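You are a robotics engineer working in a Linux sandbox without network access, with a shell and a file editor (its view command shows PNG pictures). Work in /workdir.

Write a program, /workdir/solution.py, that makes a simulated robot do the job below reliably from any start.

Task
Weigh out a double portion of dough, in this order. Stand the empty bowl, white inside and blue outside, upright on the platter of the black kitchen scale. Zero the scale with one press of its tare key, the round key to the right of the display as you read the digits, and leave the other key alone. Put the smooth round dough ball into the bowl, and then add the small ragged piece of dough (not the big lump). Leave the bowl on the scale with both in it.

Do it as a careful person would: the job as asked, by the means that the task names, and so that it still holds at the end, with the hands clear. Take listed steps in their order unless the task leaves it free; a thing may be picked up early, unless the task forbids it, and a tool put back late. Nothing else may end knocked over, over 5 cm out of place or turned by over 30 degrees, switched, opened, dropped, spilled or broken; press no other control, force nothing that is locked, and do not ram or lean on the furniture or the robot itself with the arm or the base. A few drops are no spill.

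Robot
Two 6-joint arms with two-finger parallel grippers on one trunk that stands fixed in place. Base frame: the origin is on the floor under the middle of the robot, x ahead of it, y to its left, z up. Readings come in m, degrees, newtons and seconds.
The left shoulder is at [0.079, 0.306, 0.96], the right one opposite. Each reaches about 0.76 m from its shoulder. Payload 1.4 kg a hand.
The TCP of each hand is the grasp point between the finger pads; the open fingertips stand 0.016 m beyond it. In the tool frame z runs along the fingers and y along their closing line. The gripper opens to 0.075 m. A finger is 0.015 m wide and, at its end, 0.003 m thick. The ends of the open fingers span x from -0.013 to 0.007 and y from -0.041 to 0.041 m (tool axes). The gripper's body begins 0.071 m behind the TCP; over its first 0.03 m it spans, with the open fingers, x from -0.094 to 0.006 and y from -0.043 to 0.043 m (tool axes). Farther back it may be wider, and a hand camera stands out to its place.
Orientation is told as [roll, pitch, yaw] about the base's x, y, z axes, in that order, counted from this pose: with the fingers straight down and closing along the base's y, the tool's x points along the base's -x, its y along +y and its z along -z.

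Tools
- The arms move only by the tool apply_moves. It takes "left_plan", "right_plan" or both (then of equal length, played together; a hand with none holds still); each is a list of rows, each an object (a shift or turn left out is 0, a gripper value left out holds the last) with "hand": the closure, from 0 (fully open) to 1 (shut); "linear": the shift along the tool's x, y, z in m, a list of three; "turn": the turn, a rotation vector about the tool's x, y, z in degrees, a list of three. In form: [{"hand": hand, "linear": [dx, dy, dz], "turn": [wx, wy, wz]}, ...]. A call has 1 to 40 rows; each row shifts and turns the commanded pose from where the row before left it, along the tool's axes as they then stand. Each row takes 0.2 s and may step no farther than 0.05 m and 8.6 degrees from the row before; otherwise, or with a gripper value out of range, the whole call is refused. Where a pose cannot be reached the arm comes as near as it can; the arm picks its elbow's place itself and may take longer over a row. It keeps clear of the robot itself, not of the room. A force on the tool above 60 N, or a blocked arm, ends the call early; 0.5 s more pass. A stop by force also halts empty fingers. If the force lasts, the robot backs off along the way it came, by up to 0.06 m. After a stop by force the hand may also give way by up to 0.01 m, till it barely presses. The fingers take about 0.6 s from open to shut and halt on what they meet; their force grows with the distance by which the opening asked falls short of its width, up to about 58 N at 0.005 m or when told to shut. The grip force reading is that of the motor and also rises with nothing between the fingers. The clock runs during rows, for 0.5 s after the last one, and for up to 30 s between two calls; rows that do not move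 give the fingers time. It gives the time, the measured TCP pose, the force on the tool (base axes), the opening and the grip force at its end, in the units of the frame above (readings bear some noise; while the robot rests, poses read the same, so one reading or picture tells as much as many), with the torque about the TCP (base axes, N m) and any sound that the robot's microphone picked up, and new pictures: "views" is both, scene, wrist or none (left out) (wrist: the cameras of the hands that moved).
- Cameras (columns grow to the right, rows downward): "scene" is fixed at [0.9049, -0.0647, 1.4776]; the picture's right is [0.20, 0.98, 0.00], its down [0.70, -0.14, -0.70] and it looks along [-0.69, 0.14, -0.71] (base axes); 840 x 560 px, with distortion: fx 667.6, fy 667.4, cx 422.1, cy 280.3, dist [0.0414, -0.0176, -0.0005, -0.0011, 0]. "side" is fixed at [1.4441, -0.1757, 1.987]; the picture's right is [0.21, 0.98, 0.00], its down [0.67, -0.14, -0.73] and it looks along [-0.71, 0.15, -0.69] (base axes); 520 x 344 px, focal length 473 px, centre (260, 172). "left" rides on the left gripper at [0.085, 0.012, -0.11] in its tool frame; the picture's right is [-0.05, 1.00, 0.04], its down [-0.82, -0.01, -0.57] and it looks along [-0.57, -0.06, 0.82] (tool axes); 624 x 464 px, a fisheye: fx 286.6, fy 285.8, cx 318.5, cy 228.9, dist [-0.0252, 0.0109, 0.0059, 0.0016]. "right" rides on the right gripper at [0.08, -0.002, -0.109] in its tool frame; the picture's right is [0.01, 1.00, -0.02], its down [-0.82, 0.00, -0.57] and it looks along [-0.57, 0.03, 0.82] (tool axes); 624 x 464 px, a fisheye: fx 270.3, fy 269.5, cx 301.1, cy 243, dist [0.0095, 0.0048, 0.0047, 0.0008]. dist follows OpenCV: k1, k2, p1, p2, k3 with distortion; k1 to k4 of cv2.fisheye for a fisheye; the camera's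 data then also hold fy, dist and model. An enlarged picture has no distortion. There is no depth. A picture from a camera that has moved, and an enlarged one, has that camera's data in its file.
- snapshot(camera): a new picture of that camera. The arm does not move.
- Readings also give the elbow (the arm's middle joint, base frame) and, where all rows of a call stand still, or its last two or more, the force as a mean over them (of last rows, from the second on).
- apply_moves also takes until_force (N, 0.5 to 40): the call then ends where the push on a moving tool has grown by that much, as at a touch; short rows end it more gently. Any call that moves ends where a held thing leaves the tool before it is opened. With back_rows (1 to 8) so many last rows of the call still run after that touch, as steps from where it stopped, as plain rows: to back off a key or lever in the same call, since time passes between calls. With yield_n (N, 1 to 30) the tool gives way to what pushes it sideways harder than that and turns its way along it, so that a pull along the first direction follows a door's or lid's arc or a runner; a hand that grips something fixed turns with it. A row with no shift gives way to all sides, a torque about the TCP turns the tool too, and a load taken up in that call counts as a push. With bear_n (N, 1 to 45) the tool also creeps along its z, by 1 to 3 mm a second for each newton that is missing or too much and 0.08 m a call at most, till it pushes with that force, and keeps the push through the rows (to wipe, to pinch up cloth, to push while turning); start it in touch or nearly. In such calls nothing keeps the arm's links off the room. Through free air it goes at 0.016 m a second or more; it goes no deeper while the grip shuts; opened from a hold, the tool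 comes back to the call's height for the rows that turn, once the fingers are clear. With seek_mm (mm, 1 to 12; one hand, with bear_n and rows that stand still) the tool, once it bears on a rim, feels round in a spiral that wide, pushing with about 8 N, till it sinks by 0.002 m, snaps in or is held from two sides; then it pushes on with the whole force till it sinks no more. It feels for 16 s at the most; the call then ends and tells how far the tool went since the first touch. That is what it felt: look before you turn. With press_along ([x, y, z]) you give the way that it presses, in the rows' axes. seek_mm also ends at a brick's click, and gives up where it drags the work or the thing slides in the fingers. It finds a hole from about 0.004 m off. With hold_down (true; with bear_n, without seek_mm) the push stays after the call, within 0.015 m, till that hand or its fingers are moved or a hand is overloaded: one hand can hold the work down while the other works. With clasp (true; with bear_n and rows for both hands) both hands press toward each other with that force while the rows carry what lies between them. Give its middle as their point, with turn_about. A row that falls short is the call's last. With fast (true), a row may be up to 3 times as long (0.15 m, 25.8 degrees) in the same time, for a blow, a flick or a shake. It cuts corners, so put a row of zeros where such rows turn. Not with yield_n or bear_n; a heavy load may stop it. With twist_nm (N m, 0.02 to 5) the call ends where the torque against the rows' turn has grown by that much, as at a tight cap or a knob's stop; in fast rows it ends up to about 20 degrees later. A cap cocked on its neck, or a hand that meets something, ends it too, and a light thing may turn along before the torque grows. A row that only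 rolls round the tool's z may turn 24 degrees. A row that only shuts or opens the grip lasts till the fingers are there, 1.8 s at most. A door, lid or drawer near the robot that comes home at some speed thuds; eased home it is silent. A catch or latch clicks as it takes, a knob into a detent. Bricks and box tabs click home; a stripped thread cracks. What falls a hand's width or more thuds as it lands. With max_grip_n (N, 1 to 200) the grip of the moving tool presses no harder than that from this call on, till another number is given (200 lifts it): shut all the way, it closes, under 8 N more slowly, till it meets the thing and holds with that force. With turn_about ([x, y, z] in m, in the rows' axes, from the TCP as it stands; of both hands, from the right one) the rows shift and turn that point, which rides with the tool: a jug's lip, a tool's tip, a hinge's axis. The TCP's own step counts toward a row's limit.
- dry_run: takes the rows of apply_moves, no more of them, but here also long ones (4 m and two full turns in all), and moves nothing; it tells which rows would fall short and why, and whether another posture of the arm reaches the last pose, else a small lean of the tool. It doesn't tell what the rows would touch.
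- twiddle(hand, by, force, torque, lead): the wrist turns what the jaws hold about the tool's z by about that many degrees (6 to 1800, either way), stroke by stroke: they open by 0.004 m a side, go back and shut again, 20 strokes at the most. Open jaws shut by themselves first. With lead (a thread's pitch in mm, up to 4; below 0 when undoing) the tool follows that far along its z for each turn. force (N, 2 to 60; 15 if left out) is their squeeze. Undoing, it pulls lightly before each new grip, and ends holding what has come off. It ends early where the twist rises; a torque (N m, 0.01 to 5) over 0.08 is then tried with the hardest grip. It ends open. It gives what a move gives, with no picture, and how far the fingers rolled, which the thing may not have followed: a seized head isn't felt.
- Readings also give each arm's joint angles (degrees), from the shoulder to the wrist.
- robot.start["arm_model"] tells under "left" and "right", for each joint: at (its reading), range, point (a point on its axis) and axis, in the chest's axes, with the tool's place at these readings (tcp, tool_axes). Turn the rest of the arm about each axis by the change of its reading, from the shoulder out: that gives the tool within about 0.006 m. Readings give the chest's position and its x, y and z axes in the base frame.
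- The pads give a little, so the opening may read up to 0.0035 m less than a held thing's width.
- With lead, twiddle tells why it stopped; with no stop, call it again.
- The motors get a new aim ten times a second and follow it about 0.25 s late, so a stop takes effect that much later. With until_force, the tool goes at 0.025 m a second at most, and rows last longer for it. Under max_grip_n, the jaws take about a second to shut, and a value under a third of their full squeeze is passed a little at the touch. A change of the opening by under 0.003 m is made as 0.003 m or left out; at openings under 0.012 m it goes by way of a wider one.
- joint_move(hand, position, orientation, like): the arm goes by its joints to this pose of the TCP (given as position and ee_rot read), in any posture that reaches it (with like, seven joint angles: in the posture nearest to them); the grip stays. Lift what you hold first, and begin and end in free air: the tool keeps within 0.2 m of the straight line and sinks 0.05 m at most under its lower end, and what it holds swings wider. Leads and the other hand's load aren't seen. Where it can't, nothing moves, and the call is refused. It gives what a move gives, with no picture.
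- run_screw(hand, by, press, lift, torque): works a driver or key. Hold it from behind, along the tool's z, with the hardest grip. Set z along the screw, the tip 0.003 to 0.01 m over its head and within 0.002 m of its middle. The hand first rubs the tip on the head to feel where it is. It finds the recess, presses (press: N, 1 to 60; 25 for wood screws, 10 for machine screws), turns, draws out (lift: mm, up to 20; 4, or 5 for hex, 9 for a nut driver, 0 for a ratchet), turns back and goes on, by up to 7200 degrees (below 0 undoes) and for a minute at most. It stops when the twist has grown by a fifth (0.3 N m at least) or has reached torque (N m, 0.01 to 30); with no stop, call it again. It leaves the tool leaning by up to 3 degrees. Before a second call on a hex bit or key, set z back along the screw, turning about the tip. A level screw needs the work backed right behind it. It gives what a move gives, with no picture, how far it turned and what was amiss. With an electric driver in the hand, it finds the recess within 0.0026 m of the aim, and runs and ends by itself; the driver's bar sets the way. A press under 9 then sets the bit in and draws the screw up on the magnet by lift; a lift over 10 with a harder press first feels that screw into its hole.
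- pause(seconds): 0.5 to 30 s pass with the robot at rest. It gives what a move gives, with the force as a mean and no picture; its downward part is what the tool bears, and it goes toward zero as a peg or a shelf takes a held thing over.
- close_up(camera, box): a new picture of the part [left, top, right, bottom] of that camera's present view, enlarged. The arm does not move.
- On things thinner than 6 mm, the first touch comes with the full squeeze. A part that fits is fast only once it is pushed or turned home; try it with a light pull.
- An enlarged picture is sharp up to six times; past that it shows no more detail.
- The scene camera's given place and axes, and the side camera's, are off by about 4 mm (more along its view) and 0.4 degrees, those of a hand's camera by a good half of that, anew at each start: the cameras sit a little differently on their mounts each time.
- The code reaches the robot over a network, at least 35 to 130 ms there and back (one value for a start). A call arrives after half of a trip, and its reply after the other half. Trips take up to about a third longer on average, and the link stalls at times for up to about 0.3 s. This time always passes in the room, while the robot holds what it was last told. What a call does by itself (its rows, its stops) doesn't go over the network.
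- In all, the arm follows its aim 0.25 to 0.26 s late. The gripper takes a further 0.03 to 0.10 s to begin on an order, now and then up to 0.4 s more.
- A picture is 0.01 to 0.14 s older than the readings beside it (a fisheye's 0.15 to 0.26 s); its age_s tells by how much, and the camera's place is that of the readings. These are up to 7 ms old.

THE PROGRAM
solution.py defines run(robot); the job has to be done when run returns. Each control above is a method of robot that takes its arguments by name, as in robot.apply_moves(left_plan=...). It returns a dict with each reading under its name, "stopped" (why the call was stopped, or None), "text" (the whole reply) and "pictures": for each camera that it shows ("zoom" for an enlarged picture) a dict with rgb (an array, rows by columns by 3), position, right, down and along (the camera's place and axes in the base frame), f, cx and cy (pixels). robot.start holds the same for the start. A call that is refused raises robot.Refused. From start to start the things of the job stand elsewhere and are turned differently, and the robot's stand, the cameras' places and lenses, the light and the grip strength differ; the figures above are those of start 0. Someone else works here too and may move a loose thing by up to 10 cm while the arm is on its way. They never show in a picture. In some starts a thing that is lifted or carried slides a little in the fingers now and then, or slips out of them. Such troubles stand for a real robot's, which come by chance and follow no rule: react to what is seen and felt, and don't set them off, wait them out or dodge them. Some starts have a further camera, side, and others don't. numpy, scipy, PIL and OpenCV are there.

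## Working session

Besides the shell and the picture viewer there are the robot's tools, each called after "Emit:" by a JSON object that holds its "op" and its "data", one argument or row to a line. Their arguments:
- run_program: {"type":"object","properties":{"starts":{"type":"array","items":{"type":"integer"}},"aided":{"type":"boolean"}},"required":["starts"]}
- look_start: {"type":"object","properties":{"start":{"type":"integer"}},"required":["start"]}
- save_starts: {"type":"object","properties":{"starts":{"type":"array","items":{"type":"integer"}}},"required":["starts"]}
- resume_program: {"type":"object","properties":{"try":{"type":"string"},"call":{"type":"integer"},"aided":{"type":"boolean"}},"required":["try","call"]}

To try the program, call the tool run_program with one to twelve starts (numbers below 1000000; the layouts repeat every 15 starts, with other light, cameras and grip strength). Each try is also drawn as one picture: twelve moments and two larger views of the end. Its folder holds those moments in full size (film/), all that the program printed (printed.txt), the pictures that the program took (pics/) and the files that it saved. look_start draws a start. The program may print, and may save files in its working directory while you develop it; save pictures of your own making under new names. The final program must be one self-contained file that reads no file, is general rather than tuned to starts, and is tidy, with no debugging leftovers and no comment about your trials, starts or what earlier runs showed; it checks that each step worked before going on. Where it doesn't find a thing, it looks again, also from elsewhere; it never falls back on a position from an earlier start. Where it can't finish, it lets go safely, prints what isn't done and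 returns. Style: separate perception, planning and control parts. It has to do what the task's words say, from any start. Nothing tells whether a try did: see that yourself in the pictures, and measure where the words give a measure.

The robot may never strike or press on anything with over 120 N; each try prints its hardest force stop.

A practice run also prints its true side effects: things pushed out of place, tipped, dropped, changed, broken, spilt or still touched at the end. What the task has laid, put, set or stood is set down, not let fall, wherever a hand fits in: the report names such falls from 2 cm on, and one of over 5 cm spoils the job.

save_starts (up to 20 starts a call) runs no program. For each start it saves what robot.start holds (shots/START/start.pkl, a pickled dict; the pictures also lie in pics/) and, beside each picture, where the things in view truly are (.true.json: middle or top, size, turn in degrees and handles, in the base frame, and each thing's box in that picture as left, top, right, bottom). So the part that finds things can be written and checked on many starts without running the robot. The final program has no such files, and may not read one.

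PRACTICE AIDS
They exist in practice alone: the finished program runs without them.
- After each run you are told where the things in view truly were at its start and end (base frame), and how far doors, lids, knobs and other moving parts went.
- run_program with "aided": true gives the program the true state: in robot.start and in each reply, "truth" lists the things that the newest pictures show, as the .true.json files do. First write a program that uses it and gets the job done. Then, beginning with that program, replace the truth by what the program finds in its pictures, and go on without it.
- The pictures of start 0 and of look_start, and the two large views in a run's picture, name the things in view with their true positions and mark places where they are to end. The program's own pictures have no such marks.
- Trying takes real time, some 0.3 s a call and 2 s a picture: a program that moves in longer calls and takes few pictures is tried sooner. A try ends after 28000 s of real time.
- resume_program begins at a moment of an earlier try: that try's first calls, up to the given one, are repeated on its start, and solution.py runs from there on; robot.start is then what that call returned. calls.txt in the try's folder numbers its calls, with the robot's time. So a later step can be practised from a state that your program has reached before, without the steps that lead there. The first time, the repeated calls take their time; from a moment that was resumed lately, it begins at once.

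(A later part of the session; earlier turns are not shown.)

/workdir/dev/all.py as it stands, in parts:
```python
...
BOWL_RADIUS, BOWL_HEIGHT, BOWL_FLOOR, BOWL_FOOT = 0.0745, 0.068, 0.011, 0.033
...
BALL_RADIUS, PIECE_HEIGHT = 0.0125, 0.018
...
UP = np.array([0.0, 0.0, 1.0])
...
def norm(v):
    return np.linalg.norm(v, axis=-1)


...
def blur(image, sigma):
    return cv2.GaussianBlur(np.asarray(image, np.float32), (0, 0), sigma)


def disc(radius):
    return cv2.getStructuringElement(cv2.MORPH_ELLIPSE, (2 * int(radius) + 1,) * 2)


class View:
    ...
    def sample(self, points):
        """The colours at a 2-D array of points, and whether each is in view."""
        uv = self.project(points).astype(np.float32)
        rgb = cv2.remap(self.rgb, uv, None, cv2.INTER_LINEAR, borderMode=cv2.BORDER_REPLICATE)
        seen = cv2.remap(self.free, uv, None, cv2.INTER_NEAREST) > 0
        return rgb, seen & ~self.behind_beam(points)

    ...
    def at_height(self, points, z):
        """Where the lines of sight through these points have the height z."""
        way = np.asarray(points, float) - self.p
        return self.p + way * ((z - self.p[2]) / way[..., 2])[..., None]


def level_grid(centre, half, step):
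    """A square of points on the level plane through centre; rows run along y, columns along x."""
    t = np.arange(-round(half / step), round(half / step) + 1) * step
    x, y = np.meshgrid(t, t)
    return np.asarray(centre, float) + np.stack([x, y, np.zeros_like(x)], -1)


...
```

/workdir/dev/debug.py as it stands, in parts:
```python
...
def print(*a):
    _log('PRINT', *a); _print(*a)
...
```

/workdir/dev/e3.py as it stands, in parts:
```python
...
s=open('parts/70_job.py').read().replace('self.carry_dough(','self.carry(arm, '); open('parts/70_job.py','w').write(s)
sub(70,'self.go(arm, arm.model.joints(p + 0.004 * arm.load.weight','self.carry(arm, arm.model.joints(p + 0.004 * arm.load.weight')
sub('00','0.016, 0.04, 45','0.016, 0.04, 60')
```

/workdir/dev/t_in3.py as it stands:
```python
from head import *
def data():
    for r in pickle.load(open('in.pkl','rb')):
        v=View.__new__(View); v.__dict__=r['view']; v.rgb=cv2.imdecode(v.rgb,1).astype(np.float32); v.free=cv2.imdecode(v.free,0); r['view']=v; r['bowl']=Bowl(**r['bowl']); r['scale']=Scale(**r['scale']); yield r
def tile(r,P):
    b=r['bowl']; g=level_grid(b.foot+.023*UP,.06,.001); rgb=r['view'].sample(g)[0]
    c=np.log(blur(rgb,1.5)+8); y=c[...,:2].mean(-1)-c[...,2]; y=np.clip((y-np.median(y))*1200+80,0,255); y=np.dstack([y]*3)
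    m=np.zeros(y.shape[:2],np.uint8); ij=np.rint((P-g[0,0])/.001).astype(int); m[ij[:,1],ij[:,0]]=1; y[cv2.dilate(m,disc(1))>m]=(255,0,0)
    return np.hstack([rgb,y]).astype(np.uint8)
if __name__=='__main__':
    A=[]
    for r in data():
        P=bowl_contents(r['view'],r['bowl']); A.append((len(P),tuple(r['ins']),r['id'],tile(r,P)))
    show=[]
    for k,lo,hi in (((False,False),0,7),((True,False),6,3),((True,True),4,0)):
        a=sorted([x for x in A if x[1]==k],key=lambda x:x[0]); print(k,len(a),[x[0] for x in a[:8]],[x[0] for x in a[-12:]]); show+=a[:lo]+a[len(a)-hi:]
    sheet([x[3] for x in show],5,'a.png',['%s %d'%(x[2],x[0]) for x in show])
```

View /workdir/view/a.png

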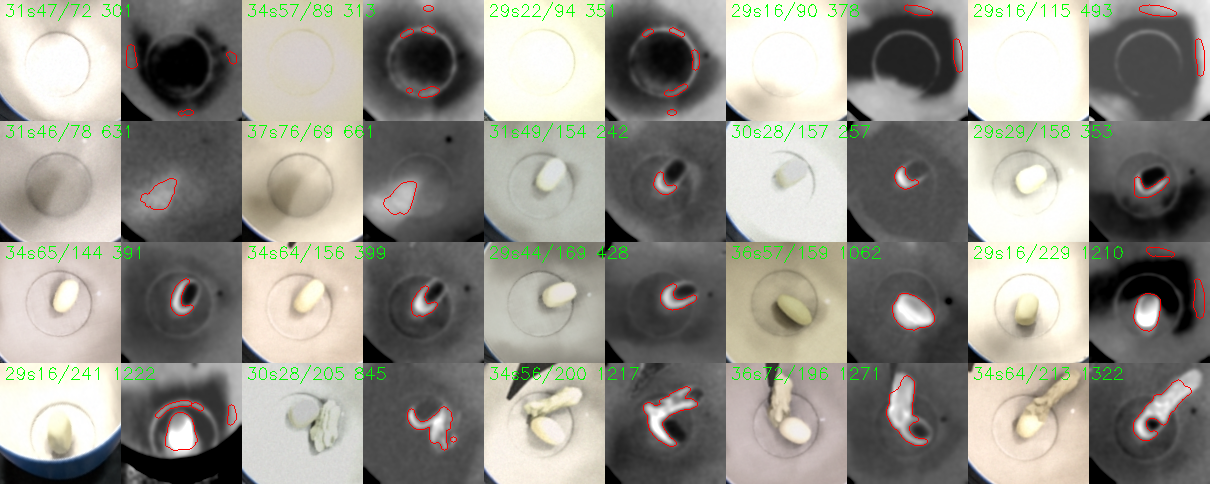

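```bash
cd /workdir/dev; cat > t_in4.py <<'E'
from t_in3 import *
def contents(view,bowl,th,med,w):
    grid = level_grid(bowl.foot + (BOWL_FLOOR + BALL_RADIUS) * UP, 0.06, 0.001)
    rgb, seen = view.sample(grid)
    seen &= norm(view.at_height(grid, bowl.rim[2]) - bowl.rim) < bowl.radius - 0.003
    seen &= norm((grid - bowl.rim)[..., :2]) < 0.06
    seen &= rgb[..., 1] > 0.3 * np.median(rgb[seen, 1])
    colour = np.log(cv2.medianBlur(rgb, med) + 8)
    yellow = blur(colour[..., :2].mean(-1) - w*colour[..., 2], 1.2)
    sharp = (np.hypot(*np.gradient(yellow)) > th) & (cv2.erode(seen.astype(np.uint8), disc(5)) > 0)
    count, labels, stats, _ = cv2.connectedComponentsWithStats(sharp.astype(np.uint8))
    return grid[sharp & (stats[labels, cv2.CC_STAT_AREA] > 40)]
def hull(P): return cv2.contourArea(cv2.convexHull((P[:,:2]*1e3).astype(np.float32))) if len(P) else 0
D=list(data())
for th,med,w in ((.008,5,1),(.011,5,1),(.014,5,1),(.011,5,1.15),(.015,5,1.15),(.02,5,1.3)):
    print(th,med,w)
    A=[(contents(r['view'],r['bowl'],th,med,w),tuple(r['ins']),r['id']) for r in D]
    for f in (len,hull):
        o=[]
        for k in ((False,False),(True,False),(True,True)):
            a=sorted(int(f(x[0])) for x in A if x[1]==k); o.append('%s..%s'%(a[:4] if k[0] else '',a[-4:] if not k[1] else ''))
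        print('  ',*o)
E
python t_in4.py
```

```text
0.008 5 1
   ..[935, 983, 1017, 1406] [313, 330, 370, 394]..[1464, 1867, 2154, 2336] [771, 790, 837, 900]..
   ..[4063, 4481, 4561, 7373] [523, 573, 752, 779]..[3150, 3816, 5169, 5184] [1602, 1973, 2082, 2329]..
0.011 5 1
   ..[358, 381, 395, 562] [158, 166, 251, 274]..[980, 1054, 1133, 1210] [467, 472, 650, 666]..
   ..[2229, 2260, 2777, 3671] [408, 452, 535, 654]..[2290, 2531, 3407, 4282] [1041, 1808, 1903, 2130]..
0.014 5 1
   ..[118, 238, 252, 275] [0, 0, 117, 136]..[542, 680, 701, 723] [208, 300, 463, 498]..
   ..[807, 924, 1170, 1403] [0, 0, 209, 325]..[1138, 1976, 2194, 2274] [758, 1433, 1594, 1672]..
0.011 5 1.15
   ..[609, 622, 679, 908] [296, 358, 370, 383]..[1373, 1656, 1682, 1963] [844, 876, 906, 964]..
   ..[3320, 3850, 4147, 5478] [542, 627, 739, 774]..[3556, 3656, 3796, 5007] [1792, 2070, 2083, 2204]..
0.015 5 1.15
   ..[212, 266, 337, 392] [54, 145, 174, 184]..[900, 918, 1001, 1048] [401, 415, 420, 475]..
   ..[1222, 1476, 1500, 1754] [83, 418, 468, 523]..[2661, 2979, 3176, 4126] [978, 1220, 1381, 1441]..
0.02 5 1.3
   ..[215, 274, 299, 360] [0, 44, 102, 107]..[848, 850, 854, 900] [312, 340, 388, 430]..
   ..[1046, 1237, 1360, 1371] [0, 46, 173, 208]..[2670, 2997, 3082, 3406] [1034, 1162, 1192, 1399]..
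```

```bash
cd /workdir/dev; cat build.sh; wc -l parts/*; cat parts/70_job.py
```

```text
#!/bin/bash
cd /workdir/dev
if [ "$1" = final ]; then cat parts/*.py > ../solution.py; else cat parts/*.py debug.py > ../solution.py; fi
python -c "compile(open('/workdir/solution.py').read(),'s','exec')"; wc -l ../solution.py
   48 parts/00_head.py
   61 parts/10_geom.py
   89 parts/20_view.py
   32 parts/22_hand.py
  103 parts/25_reg.py
  380 parts/30_things.py
   38 parts/35_display.py
   79 parts/40_kin.py
  294 parts/50_plan.py
  222 parts/60_arm.py
  445 parts/70_job.py
 1791 total
def place_of(thing):
    return thing.rim if isinstance(thing, Bowl) else thing.display if isinstance(thing, Scale) else thing.middle


class Job:
    """The steps of the task."""

    def __init__(self, robot):
        self.robot = robot
        self.arms = self.left, self.right = Arm(robot, "left"), Arm(robot, "right")
        self.table = Table(View(robot.start["pictures"]["scene"]))
        self.room = Room(TABLE_GUESS)
        self.handled = set()  # the things that the fingers have been at
        self.clicked = self.troubled = False
        self.reading, self.contents = None, []  # the display and the bowl's inside after the last finished step

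    def planner(self, arm, gap=None):
        other = self.right if arm is self.left else self.left
        p, R = other.pose
        return Planner(arm.model, arm.camera, self.room, p + R @ [-0.02, 0, TIP_Z], gap or arm.gap,
                       arm.load and arm.load.shape)

    def go(self, arm, q, within=0.005):
        arm.travel(self.planner(arm), q, within)

    def carry(self, arm, q, within=0.005):
        """Goes on in spite of reported slips: the cameras tell later what has become of the load."""
        for _ in range(4):
            with contextlib.suppress(Slipped):
                return self.go(arm, q, within)
        raise Trouble("the load keeps slipping")

    def go_home(self, arm):
        if np.abs(arm.q - arm.home).max() > 0.15:
            self.go(arm, arm.home, 0.02)

    # Finding things

    def scene_view(self):
        return self.table.adopt(self.robot.snapshot(camera="scene")["pictures"]["scene"])

    def views_of(self, arm, targets, distance, count):
        """Yields views of the targets, each from another place."""
        tried = []
        for _ in range(count):
            try:
                tried.append(self.planner(arm).lookout(targets, arm.q, distance, tried))
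            except NoRoom:
                return
            self.go(arm, tried[-1], 0.01)
            yield arm.look(self.table)[0]

    def find(self, kind, view, near=None, reach=0.14):
        room = self.room
        if near is None:
            near, reach = np.r_[WORK_MIDDLE, room.table_z], 0.62
        if kind == "bowl":
            on_scale = room.scale and find_bowl(view, room.scale.platter[2], room.scale.platter, 0.07)
            return on_scale or find_bowl(view, room.table_z, near, reach)
        if room.bowl:
            view = view.without(bowl_shape(room.bowl)[:, :3])
        if kind == "scale":
            return (room.scale and confirm_scale(view, room.scale)) or find_scale(view, room.table_z, near, reach)
        if room.scale:
            view = view.without(room.scale.shape)
        known, other = (room.ball, room.piece) if kind == "ball" else (room.piece, room.ball)
        for dough in find_portions(view, room.table_z, near, reach):
            at_known, at_other = (portion and norm(dough.middle - portion.middle) < 0.018 for portion in (known, other))
            if kind == "ball":
                fits = dough.score > 1 or (dough.length < 0.04 and (at_known or kind in self.handled))
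            else:
                fits = dough.kind == kind or (kind in self.handled and not at_known)
            if fits and not at_other:
                return dough
        return None

    def search(self, kind):
        """Looks for a thing with the scene camera, then with the hands' cameras from several places."""
        known = getattr(self.room, kind)
        hint = known or (kind in DOUGH_GAPS and (self.room.piece or self.room.scale))
        spots = [(place_of(known)[:2], 0.22, 3)] if known else []
        spots += [(spot, 0.28, 1) for spot in search_spots(place_of(hint)[:2] if hint else WORK_MIDDLE)]
        views = (self.views_of(self.left if y > -0.1 else self.right,
                               surroundings([x, y, self.room.table_z + 0.015], 0.03), distance, count)
                 for (x, y), distance, count in spots)
        for view in itertools.chain([self.scene_view()], itertools.chain.from_iterable(views)):
            found = self.find(kind, view)
            if found:
                return setattr(self.room, kind, found)
        raise NotFound(f"the {kind} wasn't found")

    def sight(self, kind, view):
        """Takes in where a known thing is now; gives how far it has moved, or None if it isn't seen."""
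        before = place_of(getattr(self.room, kind))
        found = self.find(kind, view, before)
        if not found:
            return None
        setattr(self.room, kind, found)
        return norm(place_of(found) - before)

    def look_over(self, arm, kind):
        """Sights a thing from above with the hand's camera."""
        radius = 0.03 if kind in DOUGH_GAPS else 0.06
        for view in self.views_of(arm, surroundings(place_of(getattr(self.room, kind)), radius), 0.2, 3):
            if self.sight(kind, view) is not None:
                return
        raise Trouble(f"the hand's camera doesn't see the {kind}")

    def close_in(self, arm, kind, plan, standoff):
        """Brings the hand near the planned posture, following the thing if it has moved; gives the posture."""
        q = plan(self.planner(arm))
        for _ in range(5):
            self.go(arm, self.planner(arm).step_out(q, standoff), 0.003)
            moved = self.sight(kind, arm.look(self.table)[0])
            if moved is None and kind != "bowl":  # so near, the beam or the hand's shadow may hide it
                known = place_of(getattr(self.room, kind))
                elsewhere = self.find(kind, self.scene_view(), known)
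                moved = norm(place_of(elsewhere) - known) if elsewhere else 0.0
                moved *= moved > 0.02
            if moved is None:
                raise Trouble(f"the {kind} isn't under the hand")
            if moved > 0.02:
                self.look_over(arm, kind)
            q = plan(self.planner(arm))
            if moved < 0.01 and np.abs(q - arm.q).max() < 0.45:
                return q
        raise Trouble(f"the hand didn't get near the {kind}")

    def survey(self):
        """Measures the table's height and finds the things."""
        arm = self.left
        for x, y in search_spots(WORK_MIDDLE):
            if arm.look(self.table, survey=True)[1]:
                break
            self.table.correct(-self.table.drift)
            self.go(arm, self.planner(arm).lookout([x, y, TABLE_GUESS], arm.home, 0.35))
        else:
            raise Trouble("the table's height wasn't found")
        self.room.table_z = self.table.z
        for kind in ("scale", "bowl", "ball", "piece"):
            setattr(self.room, kind, self.find(kind, self.table.scene))
        self.withdraw()

    def readings(self):
        """Sights the scale and its bowl from several places; yields the display's reading and the bowl's contents."""
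        room = self.room
        targets = np.r_[[room.scale.point(side, 0) for side in (-0.055, -0.02, 0.02, 0.055)],
                        surroundings(room.bowl.foot + 0.025 * UP, 0.03), surroundings(room.bowl.rim, 0.055)]
        for view in self.views_of(self.left, targets, 0.24, 3):
            self.sight("bowl", view)
            if None not in (self.sight("scale", view), self.sight("bowl", view)):
                self.check_bowl()
                reading = read_display(view, room.scale)
                if reading is not None:
                    yield reading, bowl_contents(view, room.bowl)

    # Letting go

    def release(self, arm):
        """Opens the fingers and draws them back."""
        arm.let_go()
        arm.shift(0.06 * unit(UP - arm.pose[1][:, 2]))

    def touch_down(self, arm, depth):
        """Lowers the hand till it or its load rests on something; gives whether it does."""
        for _ in range(4):
            with contextlib.suppress(Slipped):
                return arm.gap < 0.002 or any(pressed > 0.004 for pressed in arm.sink(depth, 0.003))
        return False

    def put_back(self, arm):
        """Sets the hand's load down where it was taken or, if it doesn't get there, where it is."""
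        p, R = arm.model.pose(arm.load.taken_at)
        with contextlib.suppress(Trouble):
            self.carry(arm, arm.model.joints(p + 0.004 * arm.load.weight * UP, R))
        with contextlib.suppress(Trouble):
            self.touch_down(arm, 0.2)
        arm.let_go()

    def withdraw(self):
        """Brings both hands home, empty."""
        for arm in self.arms:
            with contextlib.suppress(Trouble):
                if arm.load:
                    self.put_back(arm)
                self.go_home(arm)

    # The bowl

    def bowl_is_placed(self):
        bowl, slack = self.room.bowl, 0.018 if self.reading is None else 0.028
        return norm(bowl.foot - self.room.scale.platter) < slack and bowl.axis[2] > 0.99

    def check_bowl(self):
        if not self.bowl_is_placed():
            raise Trouble("the bowl doesn't stand in the middle of the platter")

    def bowl_arm(self):
        """The arm that is nearer to the bowl and the platter, unless only the other one can take the bowl."""
        room = self.room
        for arm in sorted(self.arms, key=lambda arm: max(norm((place - arm.model.kinematics.base)[:2])
                                                         for place in (room.bowl.rim, room.scale.platter))):
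            arm.set_gap(PINCH_GAP)
            with contextlib.suppress(NoRoom):
                self.planner(arm).rim_pinch(room.bowl, arm.q)
                return arm
        raise NoRoom("neither hand gets to the bowl")

    def take_bowl(self, arm):
        """Pinches the bowl's wall; gives the bowl in the tool frame."""
        room = self.room
        self.look_over(arm, "bowl")
        self.go(arm, self.close_in(arm, "bowl", lambda planner: planner.rim_pinch(room.bowl, arm.q), 0.06), 0.003)
        arm.set_gap(0.0, BOWL_GRIP_N)
        if arm.gap < 0.002:
            raise Trouble("the fingers missed the bowl's rim")
        p, R = arm.pose
        held = Bowl((room.bowl.rim - p) @ R, room.bowl.axis @ R, room.bowl.radius)
        arm.load, room.bowl = Load(bowl_shape(held), 3.0, arm.q), None
        return held

    def watch_bowl(self, arm, held):
        """Sees how the bowl hangs in the fingers; gives it in the tool frame, and the view past it."""
        view = arm.look(self.table)[0]
        if arm.gap < 0.002:
            raise Trouble("the bowl slipped out of the fingers")
        p, R = arm.pose
        bowl = fit_held_rim(view, Bowl(p + R @ held.rim, R @ held.axis, held.radius), p)
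        if bowl.score > 0.75:
            held = Bowl((bowl.rim - p) @ R, bowl.axis @ R, held.radius)
            arm.load.shape = bowl_shape(held)
        return held, view.without(p + arm.load.shape[:, :3] @ R.T)

    def carry_bowl(self, arm, held):
        """Brings the held bowl to just above the platter, allowing for slides and for a scale that has moved."""
        room = self.room
        with contextlib.suppress(Slipped):
            arm.shift(0.025 * UP)
        held, above = self.watch_bowl(arm, held)[0], False
        for _ in range(8):
            with contextlib.suppress(Slipped):
                foot = room.scale.platter + (0.008 if above else 0.032) * UP
                self.go(arm, self.planner(arm).bowl_set_down(held, foot, arm.q), 0.005 if above else 0.008)
                if above:
                    return held
            held, view = self.watch_bowl(arm, held)
            p, R = arm.pose
            if norm((p + R @ held.foot - room.scale.platter)[:2]) < 0.025:
                if self.sight("scale", view) is None and self.sight("scale", self.scene_view().without(
                        p + arm.load.shape[:, :3] @ R.T)) is None:
                    break
            above = norm((p + R @ held.foot - room.scale.platter)[:2]) < 0.025
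        raise Trouble("the scale isn't under the bowl")

    def move_bowl(self, arm):
        held = self.take_bowl(arm)
        try:
            held = self.carry_bowl(arm, held)
            if not self.touch_down(arm, 0.045):
                raise Trouble("the bowl didn't meet the platter")
        except Trouble:
            if arm.gap > 0.002:
                self.put_back(arm)
            raise
        finally:
            p, R = arm.pose
            self.room.bowl = Bowl(p + R @ held.rim, UP, held.radius)
            self.release(arm)
        self.sight("bowl", arm.look(self.table)[0])
        self.go_home(self.right)

    def set_bowl_right(self):
        """Finds bowl and scale afresh and, unless the bowl stands on the platter, puts it there."""
        self.search("bowl")
        self.search("scale")
        if not self.bowl_is_placed():
            self.move_bowl(self.bowl_arm())

    def place_bowl(self):
        self.set_bowl_right()
        for self.reading, self.contents in self.readings():
            return
        raise Trouble("the bowl isn't seen on the scale")

    # The tare key

    def press_key(self):
        arm, room = self.left, self.room

        def plan(planner):
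            self.check_bowl()
            return planner.key_press(room.scale.tare_key + 0.006 * UP, arm.q)

        arm.set_gap(0.0)
        self.go(arm, self.close_in(arm, "scale", plan, 0.02), 0.002)
        self.handled.add("key")
        for pressed in arm.sink(0.035, 0.002):
            if self.clicked or pressed > 0.02:
                break
            self.clicked = "click" in arm.reply["text"]
        arm.shift(0.015 * UP)

    def shows_zero(self):
        for reading, self.contents in self.readings():
            if shows_one_digit(reading):
                self.reading = reading
                return True
        return False

    def tare(self):
        """Presses the key; again only if it has neither clicked nor zeroed the display."""
        if not (self.clicked or ("key" in self.handled and self.shows_zero())):
            self.press_key()
        if not self.shows_zero():
            raise Trouble("the display doesn't show zero")

    # The dough

    def pinch_dough(self, kind):
        """Closes the fingers on a portion; gives whether they hold more than its edge."""
        arm, room = self.left, self.room
        wide, narrow = DOUGH_GAPS[kind]
        self.go(arm, self.close_in(arm, kind, lambda planner: planner.dough_grasp(getattr(room, kind), arm.q), 0.03),
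                0.002)
        p, R = arm.pose
        depth = depth_in_pads((getattr(room, kind).grip_point - p) @ R)
        if depth < -0.006:
            raise Trouble(f"the fingers don't get to the dough {kind}")
        self.handled.add(kind)
        if not arm.squeeze(narrow):
            arm.set_gap(wide)
            raise Trouble(f"the fingers missed the dough {kind}")
        return depth > 0.002

    def draw_out(self, kind):
        """Draws a portion that is held by its edge along the table into the open, and lets it go."""
        arm, dough, before = self.left, getattr(self.room, kind), self.left.pose[0]
        planner = self.planner(arm)
        planner.room = replace(self.room, **{kind: None})
        with contextlib.suppress(Slipped):
            arm.follow([planner.roomiest(arm.q, planner.shifted(arm.q, 0.03, rises=[4]))], [0.004])
        dough.middle = dough.middle + (arm.pose[0] - before) * [1, 1, 0]
        arm.set_gap(DOUGH_GAPS[kind][0])

    def take_dough(self, kind):
        """Picks a portion up; gives the point on which it lay, in the tool frame."""
        arm, room = self.left, self.room
        arm.set_gap(DOUGH_GAPS[kind][0])
        for tries_left in reversed(range(3)):
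            self.look_over(arm, kind)
            lookout = arm.q
            if self.pinch_dough(kind) or not tries_left:
                break
            self.draw_out(kind)
        dough, (p, R) = getattr(room, kind), arm.pose
        shape = dough_shape(dough)
        shape[:, :3] = (shape[:, :3] - p) @ R * [1, 0, 1]
        arm.load = Load(shape, 0.0, arm.q)
        setattr(room, kind, None)
        self.carry(arm, lookout, 0.01)
        view = arm.look(self.table)[0]
        view = view.without(circle_points(arm.pose[0] + arm.pose[1] @ shape[1, :3], view.R[:, 2], 0.032, 12)[0])
        setattr(room, kind, self.find(kind, view, dough.middle))
        if getattr(room, kind):
            arm.load = None
            raise Trouble(f"the dough {kind} stayed on the table")
        return (dough.foot - p) @ R * [1, 0, 1]

    def put_dough(self, kind, held):
        arm, room = self.left, self.room

        def set_down():
            self.check_bowl()
            return self.planner(arm, RELEASE_GAP).dough_set_down(held, room.bowl.foot + BOWL_FLOOR * UP, arm.q)

        p, R = arm.model.pose(set_down())
        self.carry(arm, arm.model.joints(p + 0.07 * UP, R), 0.005)
        if self.sight("bowl", arm.look(self.table)[0]) is None and self.sight("bowl", self.scene_view()) is None:
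            raise Trouble("the bowl isn't under the hand")
        self.carry(arm, set_down(), 0.003)
        p, R = arm.pose
        self.release(arm)
        if kind == "ball":
            room.ball = Dough(kind, p + R @ held + 0.01 * UP, 0.0, 0.03, 0.03)

    def was_added(self, kind):
        """Whether the display's tens have changed, and the portion is seen in the bowl or nowhere else."""
        changed = []
        for reading, contents in self.readings():
            if tens_change(self.reading, reading) > 0.47 and not shows_one_digit(reading):
                changed.append((reading, contents))
                if len(contents) > len(self.contents) + 120:
                    break
        else:
            if len(changed) < 2:
                return False
            self.withdraw()
            if self.find(kind, self.scene_view()):
                return False
        self.reading, self.contents = changed[-1]
        if kind == "ball" and len(self.contents) > 120:
            self.room.ball = Dough(kind, np.median(self.contents, 0), 0.0, 0.03, 0.03)
        return True

    def add_dough(self, kind):
        if kind in self.handled and self.was_added(kind):
            return
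        if self.troubled or not getattr(self.room, kind):
            self.search(kind)
        self.put_dough(kind, self.take_dough(kind))
        if not self.was_added(kind):
            raise Trouble(f"the dough {kind} isn't in the bowl")

    def persist(self, step):
        """Does a step; after trouble the hands withdraw and it begins anew with a fresh look."""
        self.troubled, patience = False, 7
        while True:
            try:
                if self.troubled and self.reading is not None:
                    self.set_bowl_right()
                return step()
            except (Trouble, self.robot.Refused) as trouble:
                print(f"Trouble: {trouble}.")
                self.withdraw()
                self.troubled = True
                patience -= 4 if isinstance(trouble, NotFound) else 3 if isinstance(trouble, NoRoom) else 1
                if patience <= 0:
                    raise


def run(robot):
    job = Job(robot)
    steps = [("finding the things", job.survey),
             ("standing the bowl on the scale", job.place_bowl),
             ("zeroing the scale", job.tare),
             ("putting the dough ball into the bowl", lambda: job.add_dough("ball")),
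             ("adding the ragged piece of dough", lambda: job.add_dough("piece"))]
    for done, (_, step) in enumerate(steps):
        try:
            job.persist(step)
        except (Trouble, robot.Refused):
            print("Not done: " + "; ".join(name for name, _ in steps[done:]) + ".")
            return
    job.withdraw()
    print("Done: the bowl stands on the zeroed scale with both portions of dough in it.")
```

```bash
cd /workdir/dev; cat parts/00_head.py parts/30_things.py
```

```text
"""Weigh out a double portion of dough: bowl on the scale, tare, dough ball in, ragged piece in.

Perception finds the hands' true places by matching their pictures to the table's grain in the
scene picture, and the things by their shapes. Planning picks grasps and paths that keep the hand
clear of the robot's own beam and of the things. Control moves the soft arms and checks each step.
"""
import contextlib
import copy
import itertools
import re
from dataclasses import dataclass, replace

import cv2
import numpy as np
from scipy.linalg import block_diag
from scipy.optimize import least_squares
from scipy.spatial.transform import Rotation

# The robot: the beam that carries both arms, and the fingers (tool frame).
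BEAM_LOW, BEAM_HIGH = np.array([-0.08, -0.43, 0.80]), np.array([0.16, 0.43, 0.86])
ROBOT_POSTS = [((0.0, 0.0, 0.0), 0.07), ((0.06, 0.3, 0.86), 0.06), ((0.06, -0.3, 0.86), 0.06)]  # foot, radius
GUARD_MARGIN = 0.006  # how far the robot's own guard keeps the hand from the beam
FULL_GAP, RELEASE_GAP = 0.075, 0.03
TIP_Z = 0.016
FINGER_SECTIONS = [(TIP_Z, -0.005, 0.003), (-0.011, -0.026, 0.007), (-0.048, -0.072, 0.022),
                   (-0.053, -0.09, 0.024)]  # z, x of the slanted edge, thickness
FINGER_OUTLINE = [((0.0076, 0.0214, -0.0467), (0.0076, 0.0064, -0.0107)),
                  ((0.0076, 0.0064, -0.0107), (0.0076, 0.0027, 0.0123)),
                  ((-0.0044, 0.0, 0.0133), (-0.0114, -0.0003, 0.0033)),
                  ((-0.0114, -0.0003, 0.0033), (-0.0644, 0.0045, -0.0447))]  # the edges that its camera sees
WORK_MIDDLE = np.array([0.37, 0.1])  # the middle of the space before the robot

# Nominal sizes in m. The table's height is only the first guess of a measurement.
TABLE_GUESS = 0.72
BOWL_RADIUS, BOWL_HEIGHT, BOWL_FLOOR, BOWL_FOOT = 0.0745, 0.068, 0.011, 0.033
SCALE_HALF = np.array([0.080, 0.106])
DISPLAY_TO_MIDDLE, DISPLAY_TO_PLATTER = 0.075, 0.103
PLATTER_HEIGHT, KEY_HEIGHT, KEY_RADIUS, KEY_SIDE = 0.028, 0.022, 0.009, 0.047
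BALL_RADIUS, PIECE_HEIGHT = 0.0125, 0.018
DISPLAY_STEP = 0.0004  # a pixel of the display's picture
TENS_SPAN = (-0.023, -0.014)  # where the tens stand, from the display's middle

# How things are taken.
PINCH_LEAN, PINCH_DEPTH, PINCH_GAP, BOWL_GRIP_N = np.radians(20), 0.016, 0.04, 60
DOUGH_GRIP_Z, DOUGH_GRIP_N = 0.008, 0.6
DOUGH_GAPS = {"ball": (0.041, 0.0215), "piece": (0.05, 0.018)}  # round it, and the widest that holds it


@dataclass
class Bowl:
    rim: np.ndarray  # the middle of the rim
    axis: np.ndarray
    radius: float
    score: float = 0.0

    @property
    def foot(self):
        return self.rim - BOWL_HEIGHT * self.axis


@dataclass
class Scale:
    display: np.ndarray  # the middle of the display, at the keys' height
    angle: float  # the heading in which the digits are read, from left to right
    score: float = 0.0
    keys_seen: tuple = (False, False)  # whether the other key and the tare key were plainly seen

    def point(self, right, back, up=0.0):
        return self.display + rot(2, self.angle) @ [right, back, up]

    @property
    def tare_key(self):
        return self.point(KEY_SIDE, 0)

    @property
    def platter(self):
        return self.point(0, DISPLAY_TO_PLATTER, PLATTER_HEIGHT - KEY_HEIGHT)

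    @property
    def shape(self):
        return np.array([self.point(*corner, up) for corner in scale_outline()[0] for up in (0.0, -0.015)])


@dataclass
class Dough:
    kind: str  # "ball" or "piece"
    middle: np.ndarray
    angle: float  # the heading of its length
    length: float
    width: float
    score: float = 0.0

    @property
    def foot(self):
        return self.middle - (BALL_RADIUS if self.kind == "ball" else PIECE_HEIGHT / 2) * UP

    @property
    def grip_point(self):
        return self.foot + BALL_RADIUS * UP

    def extent(self, way):
        """How wide it is along a direction."""
        along = way @ heading(self.angle)
        return np.sqrt(self.width ** 2 + (self.length ** 2 - self.width ** 2) * along ** 2)


def edge_field(level, seen, sigma, floor):
    """Gradient directions, near unit length where the gradient is well above floor."""
    gy, gx = np.gradient(blur(level, sigma))
    scale = cv2.erode(seen.astype(np.uint8), disc(2)) / (np.hypot(gx, gy) + floor)
    return np.dstack([gx * scale, gy * scale]).astype(np.float32)


def ring_score(field, radius):
    """For each pixel, how much of a circle round it is the edge of something brighter inside (at most 1)."""
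    t = np.arange(-int(radius) - 2, int(radius) + 3)
    x, y = np.meshgrid(t, t)
    r = np.hypot(x, y) + 1e-9
    band = np.maximum(0, 1 - np.abs(r - radius))
    return -sum(cv2.filter2D(field[..., k], -1, (band * c / r / band.sum()).astype(np.float32),
                             borderType=cv2.BORDER_CONSTANT) for k, c in enumerate((x, y)))


def peaks(score, apart, floor, most):
    """Row and column of the highest local maxima."""
    score = score.astype(np.float32)
    found = np.argwhere((score >= cv2.dilate(score, np.ones((2 * apart + 1,) * 2))) & (score > floor))
    return sorted(map(tuple, found), key=lambda at: -score[at])[:most]


def circle_points(middle, axis, radius, count):
    """Points of a circle, and their outward directions."""
    u = unit(np.cross([0, 1, 0], axis))
    a = np.arange(count)[:, None] * 2 * np.pi / count
    outward = np.cos(a) * u + np.sin(a) * np.cross(axis, u)
    return middle + radius * outward, outward


def whiteness(rgb):
    return np.log(rgb.min(-1) + 20)


def fit_rim(view, bowl, held=False):
    """Fits the rim's circle to the edge of the white inside: a standing bowl's place and size, a held one's pose."""
    def model(x):
        if held:
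            return Bowl(bowl.rim + x[:3], unit(bowl.axis + np.r_[x[3:], 0] / bowl.radius), bowl.radius)
        return Bowl(bowl.rim + np.r_[x[:2], 0], UP, bowl.radius + x[2])

    def misses(x, rays):
        b = model(x)
        hits = view.p + rays * ((b.rim - view.p) @ b.axis / (rays @ b.axis))[:, None]
        return norm(hits - b.rim) - b.radius

    x = np.zeros(5 if held else 3)
    for reach in (0.016, 0.008, 0.004) if held else (0.008, 0.004):
        b = model(x)
        ring, outward = circle_points(b.rim, b.axis, b.radius, 120)
        strip = ring[:, None] + np.arange(-reach - 0.002, reach + 0.0021, 0.0005)[:, None] * outward[:, None]
        rgb, seen = view.sample(strip)
        fall = -np.gradient(blur(np.exp(whiteness(rgb)), 1.0), axis=1)[:, 4:-4]
        rows = np.flatnonzero(seen.all(1) & (fall.max(1) > 1.5))
        if len(rows) < 25:
            return None
        rays = unit(strip[rows, fall[rows].argmax(1) + 4] - view.p)
        x = least_squares(lambda x: np.r_[misses(x, rays), 0.1 * x], x, loss="cauchy", f_scale=0.0007,
                          x_scale=0.001).x
    b = model(x)
    b.score = (np.abs(misses(x, rays)) < 0.0015).sum() / max(seen.all(1).sum(), 60)
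    return b


def fit_held_rim(view, bowl, pinch):
    """The pose of a held bowl, which may have slid and drooped about the pinch."""
    fits = []
    for droop, slide in itertools.product(np.radians([0, 12, 24]), (0.0, 0.01)):
        sway = turn(droop * unit(np.cross(UP, bowl.rim - pinch)))
        guess = Bowl(pinch + sway @ (bowl.rim - pinch) - slide * UP, sway @ bowl.axis, bowl.radius)
        for _ in range(2):
            guess = fit_rim(view, guess, held=True) or guess
        fits.append(guess)
    return max(fits, key=lambda fit: fit.score - 2 * norm(fit.rim - bowl.rim))


def blueness(view, bowl):
    """How much bluer than the inside the bowl's outside is on the side toward the camera."""
    toward = np.arctan2(*(view.p - bowl.rim)[1::-1])
    outward = heading(toward + np.linspace(-1.2, 1.2, 25))[:, None]
    depth = np.linspace(0.001, 0.02, 12)[:, None]
    wall, seen = view.sample(bowl.rim + outward * (bowl.radius + 0.001 - 0.2 * depth) - depth * UP)
    inside = view.sample(bowl.rim - outward * 3 * depth)[0]
    tint = [np.log((rgb[..., 2] + 8) / (rgb[..., 0] + 8)) for rgb in (wall, inside)]
    return np.median(tint[0].max(1)[seen.any(1)]) - np.median(tint[1]) if seen.any() else 0.0


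def find_bowl(view, stand_z, near, reach):
    """The upright bowl whose foot is at the height stand_z, within reach of near."""
    step = 0.003
    grid = level_grid([*near[:2], stand_z + BOWL_HEIGHT], reach + 0.09, step)
    rgb, seen = view.sample(grid)
    field = edge_field(whiteness(rgb), seen, 1.0, 0.04)
    score = np.max([ring_score(field, size * BOWL_RADIUS / step) for size in (0.95, 1.0, 1.05)], 0)
    score[norm((grid - near)[..., :2]) > reach] = 0
    for at in peaks(score, 8, 0.2, 4):
        bowl = fit_rim(view, Bowl(grid[at], UP, BOWL_RADIUS))
        if bowl and bowl.score > 0.6 and abs(bowl.radius / BOWL_RADIUS - 1) < 0.1:
            from_above = unit(view.p - bowl.rim)[2] > 0.85 or norm((view.p - bowl.rim)[:2]) < 0.15
            if from_above or blueness(view, bowl) > 0.15:
                return bowl
    return None


def scale_outline():
    """Points of the scale's rounded outline, measured from its display, and their outward directions."""
    a = np.arange(56) * 2 * np.pi / 56
    c = np.stack([np.cos(a), np.sin(a)], -1)
    c /= (c ** 4).sum(-1, keepdims=True) ** 0.25
    return c * SCALE_HALF + [0, DISPLAY_TO_MIDDLE], unit(c ** 3 / SCALE_HALF)


def find_scale(view, table_z, near, reach):
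    """The scale whose display is within reach of near: lit digits between two keys, at one end of a dark body."""
    step = 0.002
    grid = level_grid([*near[:2], table_z + KEY_HEIGHT], reach + 0.22, step)
    rgb, seen = view.sample(grid)
    if not seen.any():
        return None
    level = np.log(rgb.mean(-1) + 15)
    strokes = blur(cv2.morphologyEx(level, cv2.MORPH_TOPHAT, disc(3)) * seen, 3.5)
    strokes[norm((grid - near)[..., :2]) > reach] = 0
    keys = cv2.dilate(ring_score(edge_field(level, seen, 0.8, 0.08), KEY_RADIUS / step), np.ones((3, 3)))
    field = edge_field(level, seen, 2.0, 0.04)
    pale = blur(seen & (level > np.percentile(level[seen], 70) - 0.35), 2.0)
    outline, outward = scale_outline()
    body = np.concatenate([outline[::4] - depth * outward[::4] for depth in (0.015, 0.045)])
    angles = np.radians(np.arange(0, 360, 3))
    turns = rot(2, angles)[:, :2, :2].transpose(0, 2, 1)
    nudges = np.array(list(itertools.product(range(-4, 5), repeat=2)))
    best = None
    for peak in peaks(strokes, 8, 0.1, 10):
        cells = np.array(peak) + nudges

        def values(image, offsets):
            at = cells[:, None, None] + np.rint(offsets @ turns / step).astype(int)[..., ::-1]
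            return image[at[..., 0], at[..., 1]]

        score = ((values(field, outline) * (outward @ turns)).sum(-1).mean(-1)
                 + values(keys, np.array([[-KEY_SIDE, 0], [KEY_SIDE, 0]])).mean(-1)
                 + np.minimum(values(strokes, np.zeros((1, 2)))[..., 0], 0.5) - values(pale, body).mean(-1))
        i, k = np.unravel_index(score.argmax(), score.shape)
        if score[i, k] > (best.score if best else 0.75):
            best = Scale(grid[tuple(cells[i])], angles[k], score[i, k])
    if not best:
        return None
    scale = fit_keys(view, best)
    support = outline_support(view, scale)
    return scale if (support > 0.68 and all(scale.keys_seen)) or (support > 0.9 and scale.score > 1.5) else None


def confirm_scale(view, known):
    """The scale, if it still stands where it was."""
    scale = fit_keys(view, known)
    return scale if outline_support(view, scale) > (0.88, 0.7, 0.4)[sum(scale.keys_seen)] else None


def outline_support(view, scale):
    """The share of the scale's visible outline that has the dark body inside it and the table outside."""
    outline, outward = scale_outline()
    points = np.pad(outline + np.array([-0.007, 0.009, 0.009])[:, None, None] * outward, ((0, 0), (0, 0), (0, 1)))
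    points[2, :, 2] = -KEY_HEIGHT
    rgb, seen = view.sample(scale.display + points @ rot(2, scale.angle).T)
    inner, *outer = (np.log(rgb + 10) @ [2, 0, -1])[:, seen.all(0)]
    return (np.max(outer, 0) > inner + 0.25).sum() / max(len(inner), 10)


def fit_keys(view, scale):
    """Sets the scale's place by the round edges of its two keys."""
    step = 0.0004
    found, scores = [], []
    for side in (-KEY_SIDE, KEY_SIDE):
        grid = level_grid(scale.point(side, 0), 0.02, step)
        rgb, seen = view.sample(grid)
        field = edge_field(np.log(rgb.mean(-1) + 60), seen, 1.5, 0.008)
        score = np.max([ring_score(field, size * KEY_RADIUS / step) for size in (0.9, 1.0, 1.1)], 0)
        score[norm(grid - scale.point(side, 0)) > 0.008] = 0
        scores.append(score.max())
        found.append(grid.reshape(-1, 3)[score.argmax()])
    plain = [score > 0.55 for score in scores]
    if all(plain) and abs(norm(found[1] - found[0]) - 2 * KEY_SIDE) > 0.006:
        plain[np.argmin(scores)] = False
    angle, display = scale.angle, scale.display
    if all(plain):
        angle = np.arctan2(*(found[1] - found[0])[1::-1])
    if plain[1]:
        display = found[1] - KEY_SIDE * heading(angle)
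    elif plain[0]:
        display = found[0] + KEY_SIDE * heading(angle)
    return Scale(display, angle, scale.score, tuple(plain))


def facing_grid(view, middle, half, step):
    """A square of points round middle, at right angles to the line of sight."""
    along = unit(middle - view.p)
    right = unit(np.cross(view.R[:, 1], along))
    return middle + level_grid([0, 0, 0], half, step) @ np.array([right, np.cross(along, right), along])


def trace_outline(inside, edges, middle):
    """The closed line round middle that takes in the inside (0 to 1) and keeps to edges; and how well it does."""
    radii, count = np.arange(8, 72), 64
    ways = heading(np.arange(count) * 2 * np.pi / count)[:, :2]
    inside, edges = (cv2.remap(image, (middle + radii[:, None] * ways[:, None]).astype(np.float32), None,
                               cv2.INTER_LINEAR, borderMode=cv2.BORDER_REPLICATE) for image in (inside, edges))
    edges = np.abs((edges * ways[:, None]).sum(-1))
    gain = 0.5 * np.cumsum(inside - 0.5, axis=1) + edges
    bend = 0.05 * (radii[:, None] - radii) ** 2
    total, back = np.zeros(len(radii)), []
    for k in range(3 * count):
        back.append((total - bend).argmax(1))
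        total = (total - bend).max(1) + gain[k % count]
    path = [total.argmax()]
    for links in back[:0:-1]:
        path.append(links[path[-1]])
    path = path[::-1][count:2 * count]
    return middle + radii[path, None] * ways, edges[np.arange(count), path].mean()


def outline_moments(outline):
    """The middle and the covariance of the area within an outline."""
    origin = outline.mean(0)
    m = cv2.moments((outline - origin).astype(np.float32))
    return (origin + np.array([m["m10"], m["m01"]]) / m["m00"],
            np.array([[m["mu20"], m["mu11"]], [m["mu11"], m["mu02"]]]) / m["m00"])


def dough_cues(rgb):
    """Brightness and tint (green against red), each in units of how much the table's wood varies.

    Dough is brighter than wood in the same light; its tint is mostly higher even in shade."""
    colour = np.log(rgb + 20)
    return np.stack([colour[..., 1] / 0.08, (colour[..., 1] - colour[..., 0]) / 0.01], -1)


def dough_spots(view, table_z, near, reach):
    """Places where something of a portion's size stands out from all round it."""
    grid = level_grid([*near[:2], table_z + 0.011], reach, 0.005)
    view = copy.copy(view)
    view.rgb = blur(view.rgb, 1.8)
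    rgb, seen = view.sample(grid)
    along = unit(grid - view.p)
    right = unit(np.cross(view.R[:, 1], along))
    down = np.cross(along, right)
    ring, counts = map(np.array, zip(*(view.sample(grid + 0.03 * (np.cos(a) * right + np.sin(a) * down))
                                       for a in np.radians(range(0, 360, 30)))))
    rises = (dough_cues(rgb) - dough_cues(ring)) * counts[..., None]
    mean, square = ((rises ** k).sum(0) / (counts.sum(0)[..., None] + 0.01) for k in (1, 2))
    score = (np.maximum(mean, 0) / np.sqrt(np.abs(square - mean ** 2) + 1)).sum(-1)
    score *= seen & (counts.sum(0) > 3) & (norm((grid - near)[..., :2]) < reach) & (grid[..., 0] > 0)
    if view.fisheye:
        score *= (along[..., 2] < -0.4) & (norm(grid - view.p) < 0.45)
    return [grid[at] for at in peaks(blur(score, 1.0), 5, 0.6, 7)]


def is_wood(view, spot, ground):
    """Whether a colour has the hue of the table round this spot."""
    rgb, seen = view.sample(level_grid(spot, 0.18, 0.006))
    rgb = rgb[seen]
    wood = np.median(rgb[rgb[:, 1] >= 0.6 * np.percentile(rgb[:, 1], 80)], 0)
    return np.abs(np.diff(np.log((ground + 20) / (wood + 20)))).max() < 0.1


def examine_dough(view, spot, table_z):
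    """The smooth ball or the ragged piece, if one of them lies at this spot."""
    step = 0.0005
    grid = facing_grid(view, spot, 0.044, step)
    rgb, seen = view.sample(grid)
    out = norm(grid - spot)
    around, core = seen & (np.abs(out - 0.033) < 0.005), seen & (out < 0.008)
    if around.sum() < 2000 or core.sum() < 300 or not is_wood(view, spot, np.median(rgb[around], 0)):
        return None
    level = np.log(rgb[..., 1] + 20)
    creases = cv2.morphologyEx(blur(level, 1.2), cv2.MORPH_BLACKHAT, disc(6))
    cues = dough_cues(rgb)
    cues = blur((cues - np.median(cues[around], 0)) * seen[..., None], 2.5)
    rise = np.maximum(np.median(cues[core], 0), 0.1)
    weights = rise ** 2 / (cues[around].var(0) + cues[core].var(0) + 1)
    inside = np.clip(cues / rise, -0.2, 1.2) @ (weights / weights.sum())
    edges = edge_field(level, seen, 1.5, 0.012)
    middle = np.full(2, len(grid) // 2, float)
    for _ in range(2):
        outline, sharpness = trace_outline(inside, edges, middle)
        middle = outline_moments(outline)[0]
    mask = cv2.fillPoly(np.zeros(level.shape, np.uint8), [outline.astype(np.int32)], 1)
    size = np.sqrt(mask.sum() / np.pi) * step

    radii = BALL_RADIUS * np.linspace(0.88, 1.2, 9)
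    field = edge_field(level + 0.03 * cues[..., 1], seen, 1.5, 0.012)
    rings = np.array([ring_score(field, radius / step) for radius in radii]) * (out < 0.012)
    k, i, j = np.unravel_index(rings.argmax(), rings.shape)
    out = norm(grid - grid[i, j]) / radii[k]
    roundness = rings.max() / max(seen[np.abs(out - 1) < 0.15].mean(), 0.75)
    if roundness > (0.68 if size < 0.0165 else 0.8) and creases[out < 0.7].mean() < 0.004:
        return Dough("ball", view.at_height(grid[i, j], table_z + BALL_RADIUS), 0.0, 2 * radii[k], 2 * radii[k],
                     1 + roundness)

    inner, beside = cv2.erode(mask, disc(6)) > 0, cv2.dilate(mask, disc(18)) > cv2.dilate(mask, disc(6))
    score = sharpness - (inside[beside] > 0.5).mean()
    if not (0.0105 < size < 0.022 and score > 0.59 and seen[beside].mean() > 0.65 and weights.sum() > 4
            and np.median(level[beside]) > np.log(np.percentile(view.rgb[::8, ::8, 1], 80) + 20) - 0.85):
        return None
    ragged = creases[inner].mean() > 0.005 and size > (0.0135 if view.fisheye else 0.012)
    if not ragged and size > 0.016:
        return None
    edge = grid[0, 0] + outline @ np.array([grid[0, 1] - grid[0, 0], grid[1, 0] - grid[0, 0]])
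    height = table_z + (PIECE_HEIGHT / 2 if ragged else BALL_RADIUS)
    middle, spread = outline_moments(view.at_height(edge, height)[:, :2])
    smear = (spot - view.p)[:2] / (spot - view.p)[2] * PIECE_HEIGHT / 4
    variances, axes = np.linalg.eigh(spread - np.outer(smear, smear))
    width, length = np.clip(4 * np.sqrt(np.abs(variances)), 0.02, 0.055)
    return Dough("piece" if ragged else "ball", np.r_[middle, height], np.arctan2(*axes[::-1, 1]), length, width, score)


def find_portions(view, table_z, near, reach):
    """The portions of dough within reach of near, the plainest first. A truly round ball scores over 1."""
    spots = [np.r_[near[:2], table_z + 0.011], *dough_spots(view, table_z, near, reach)]
    return sorted(filter(None, (examine_dough(view, spot, table_z) for spot in spots)), key=lambda d: -d.score)
```

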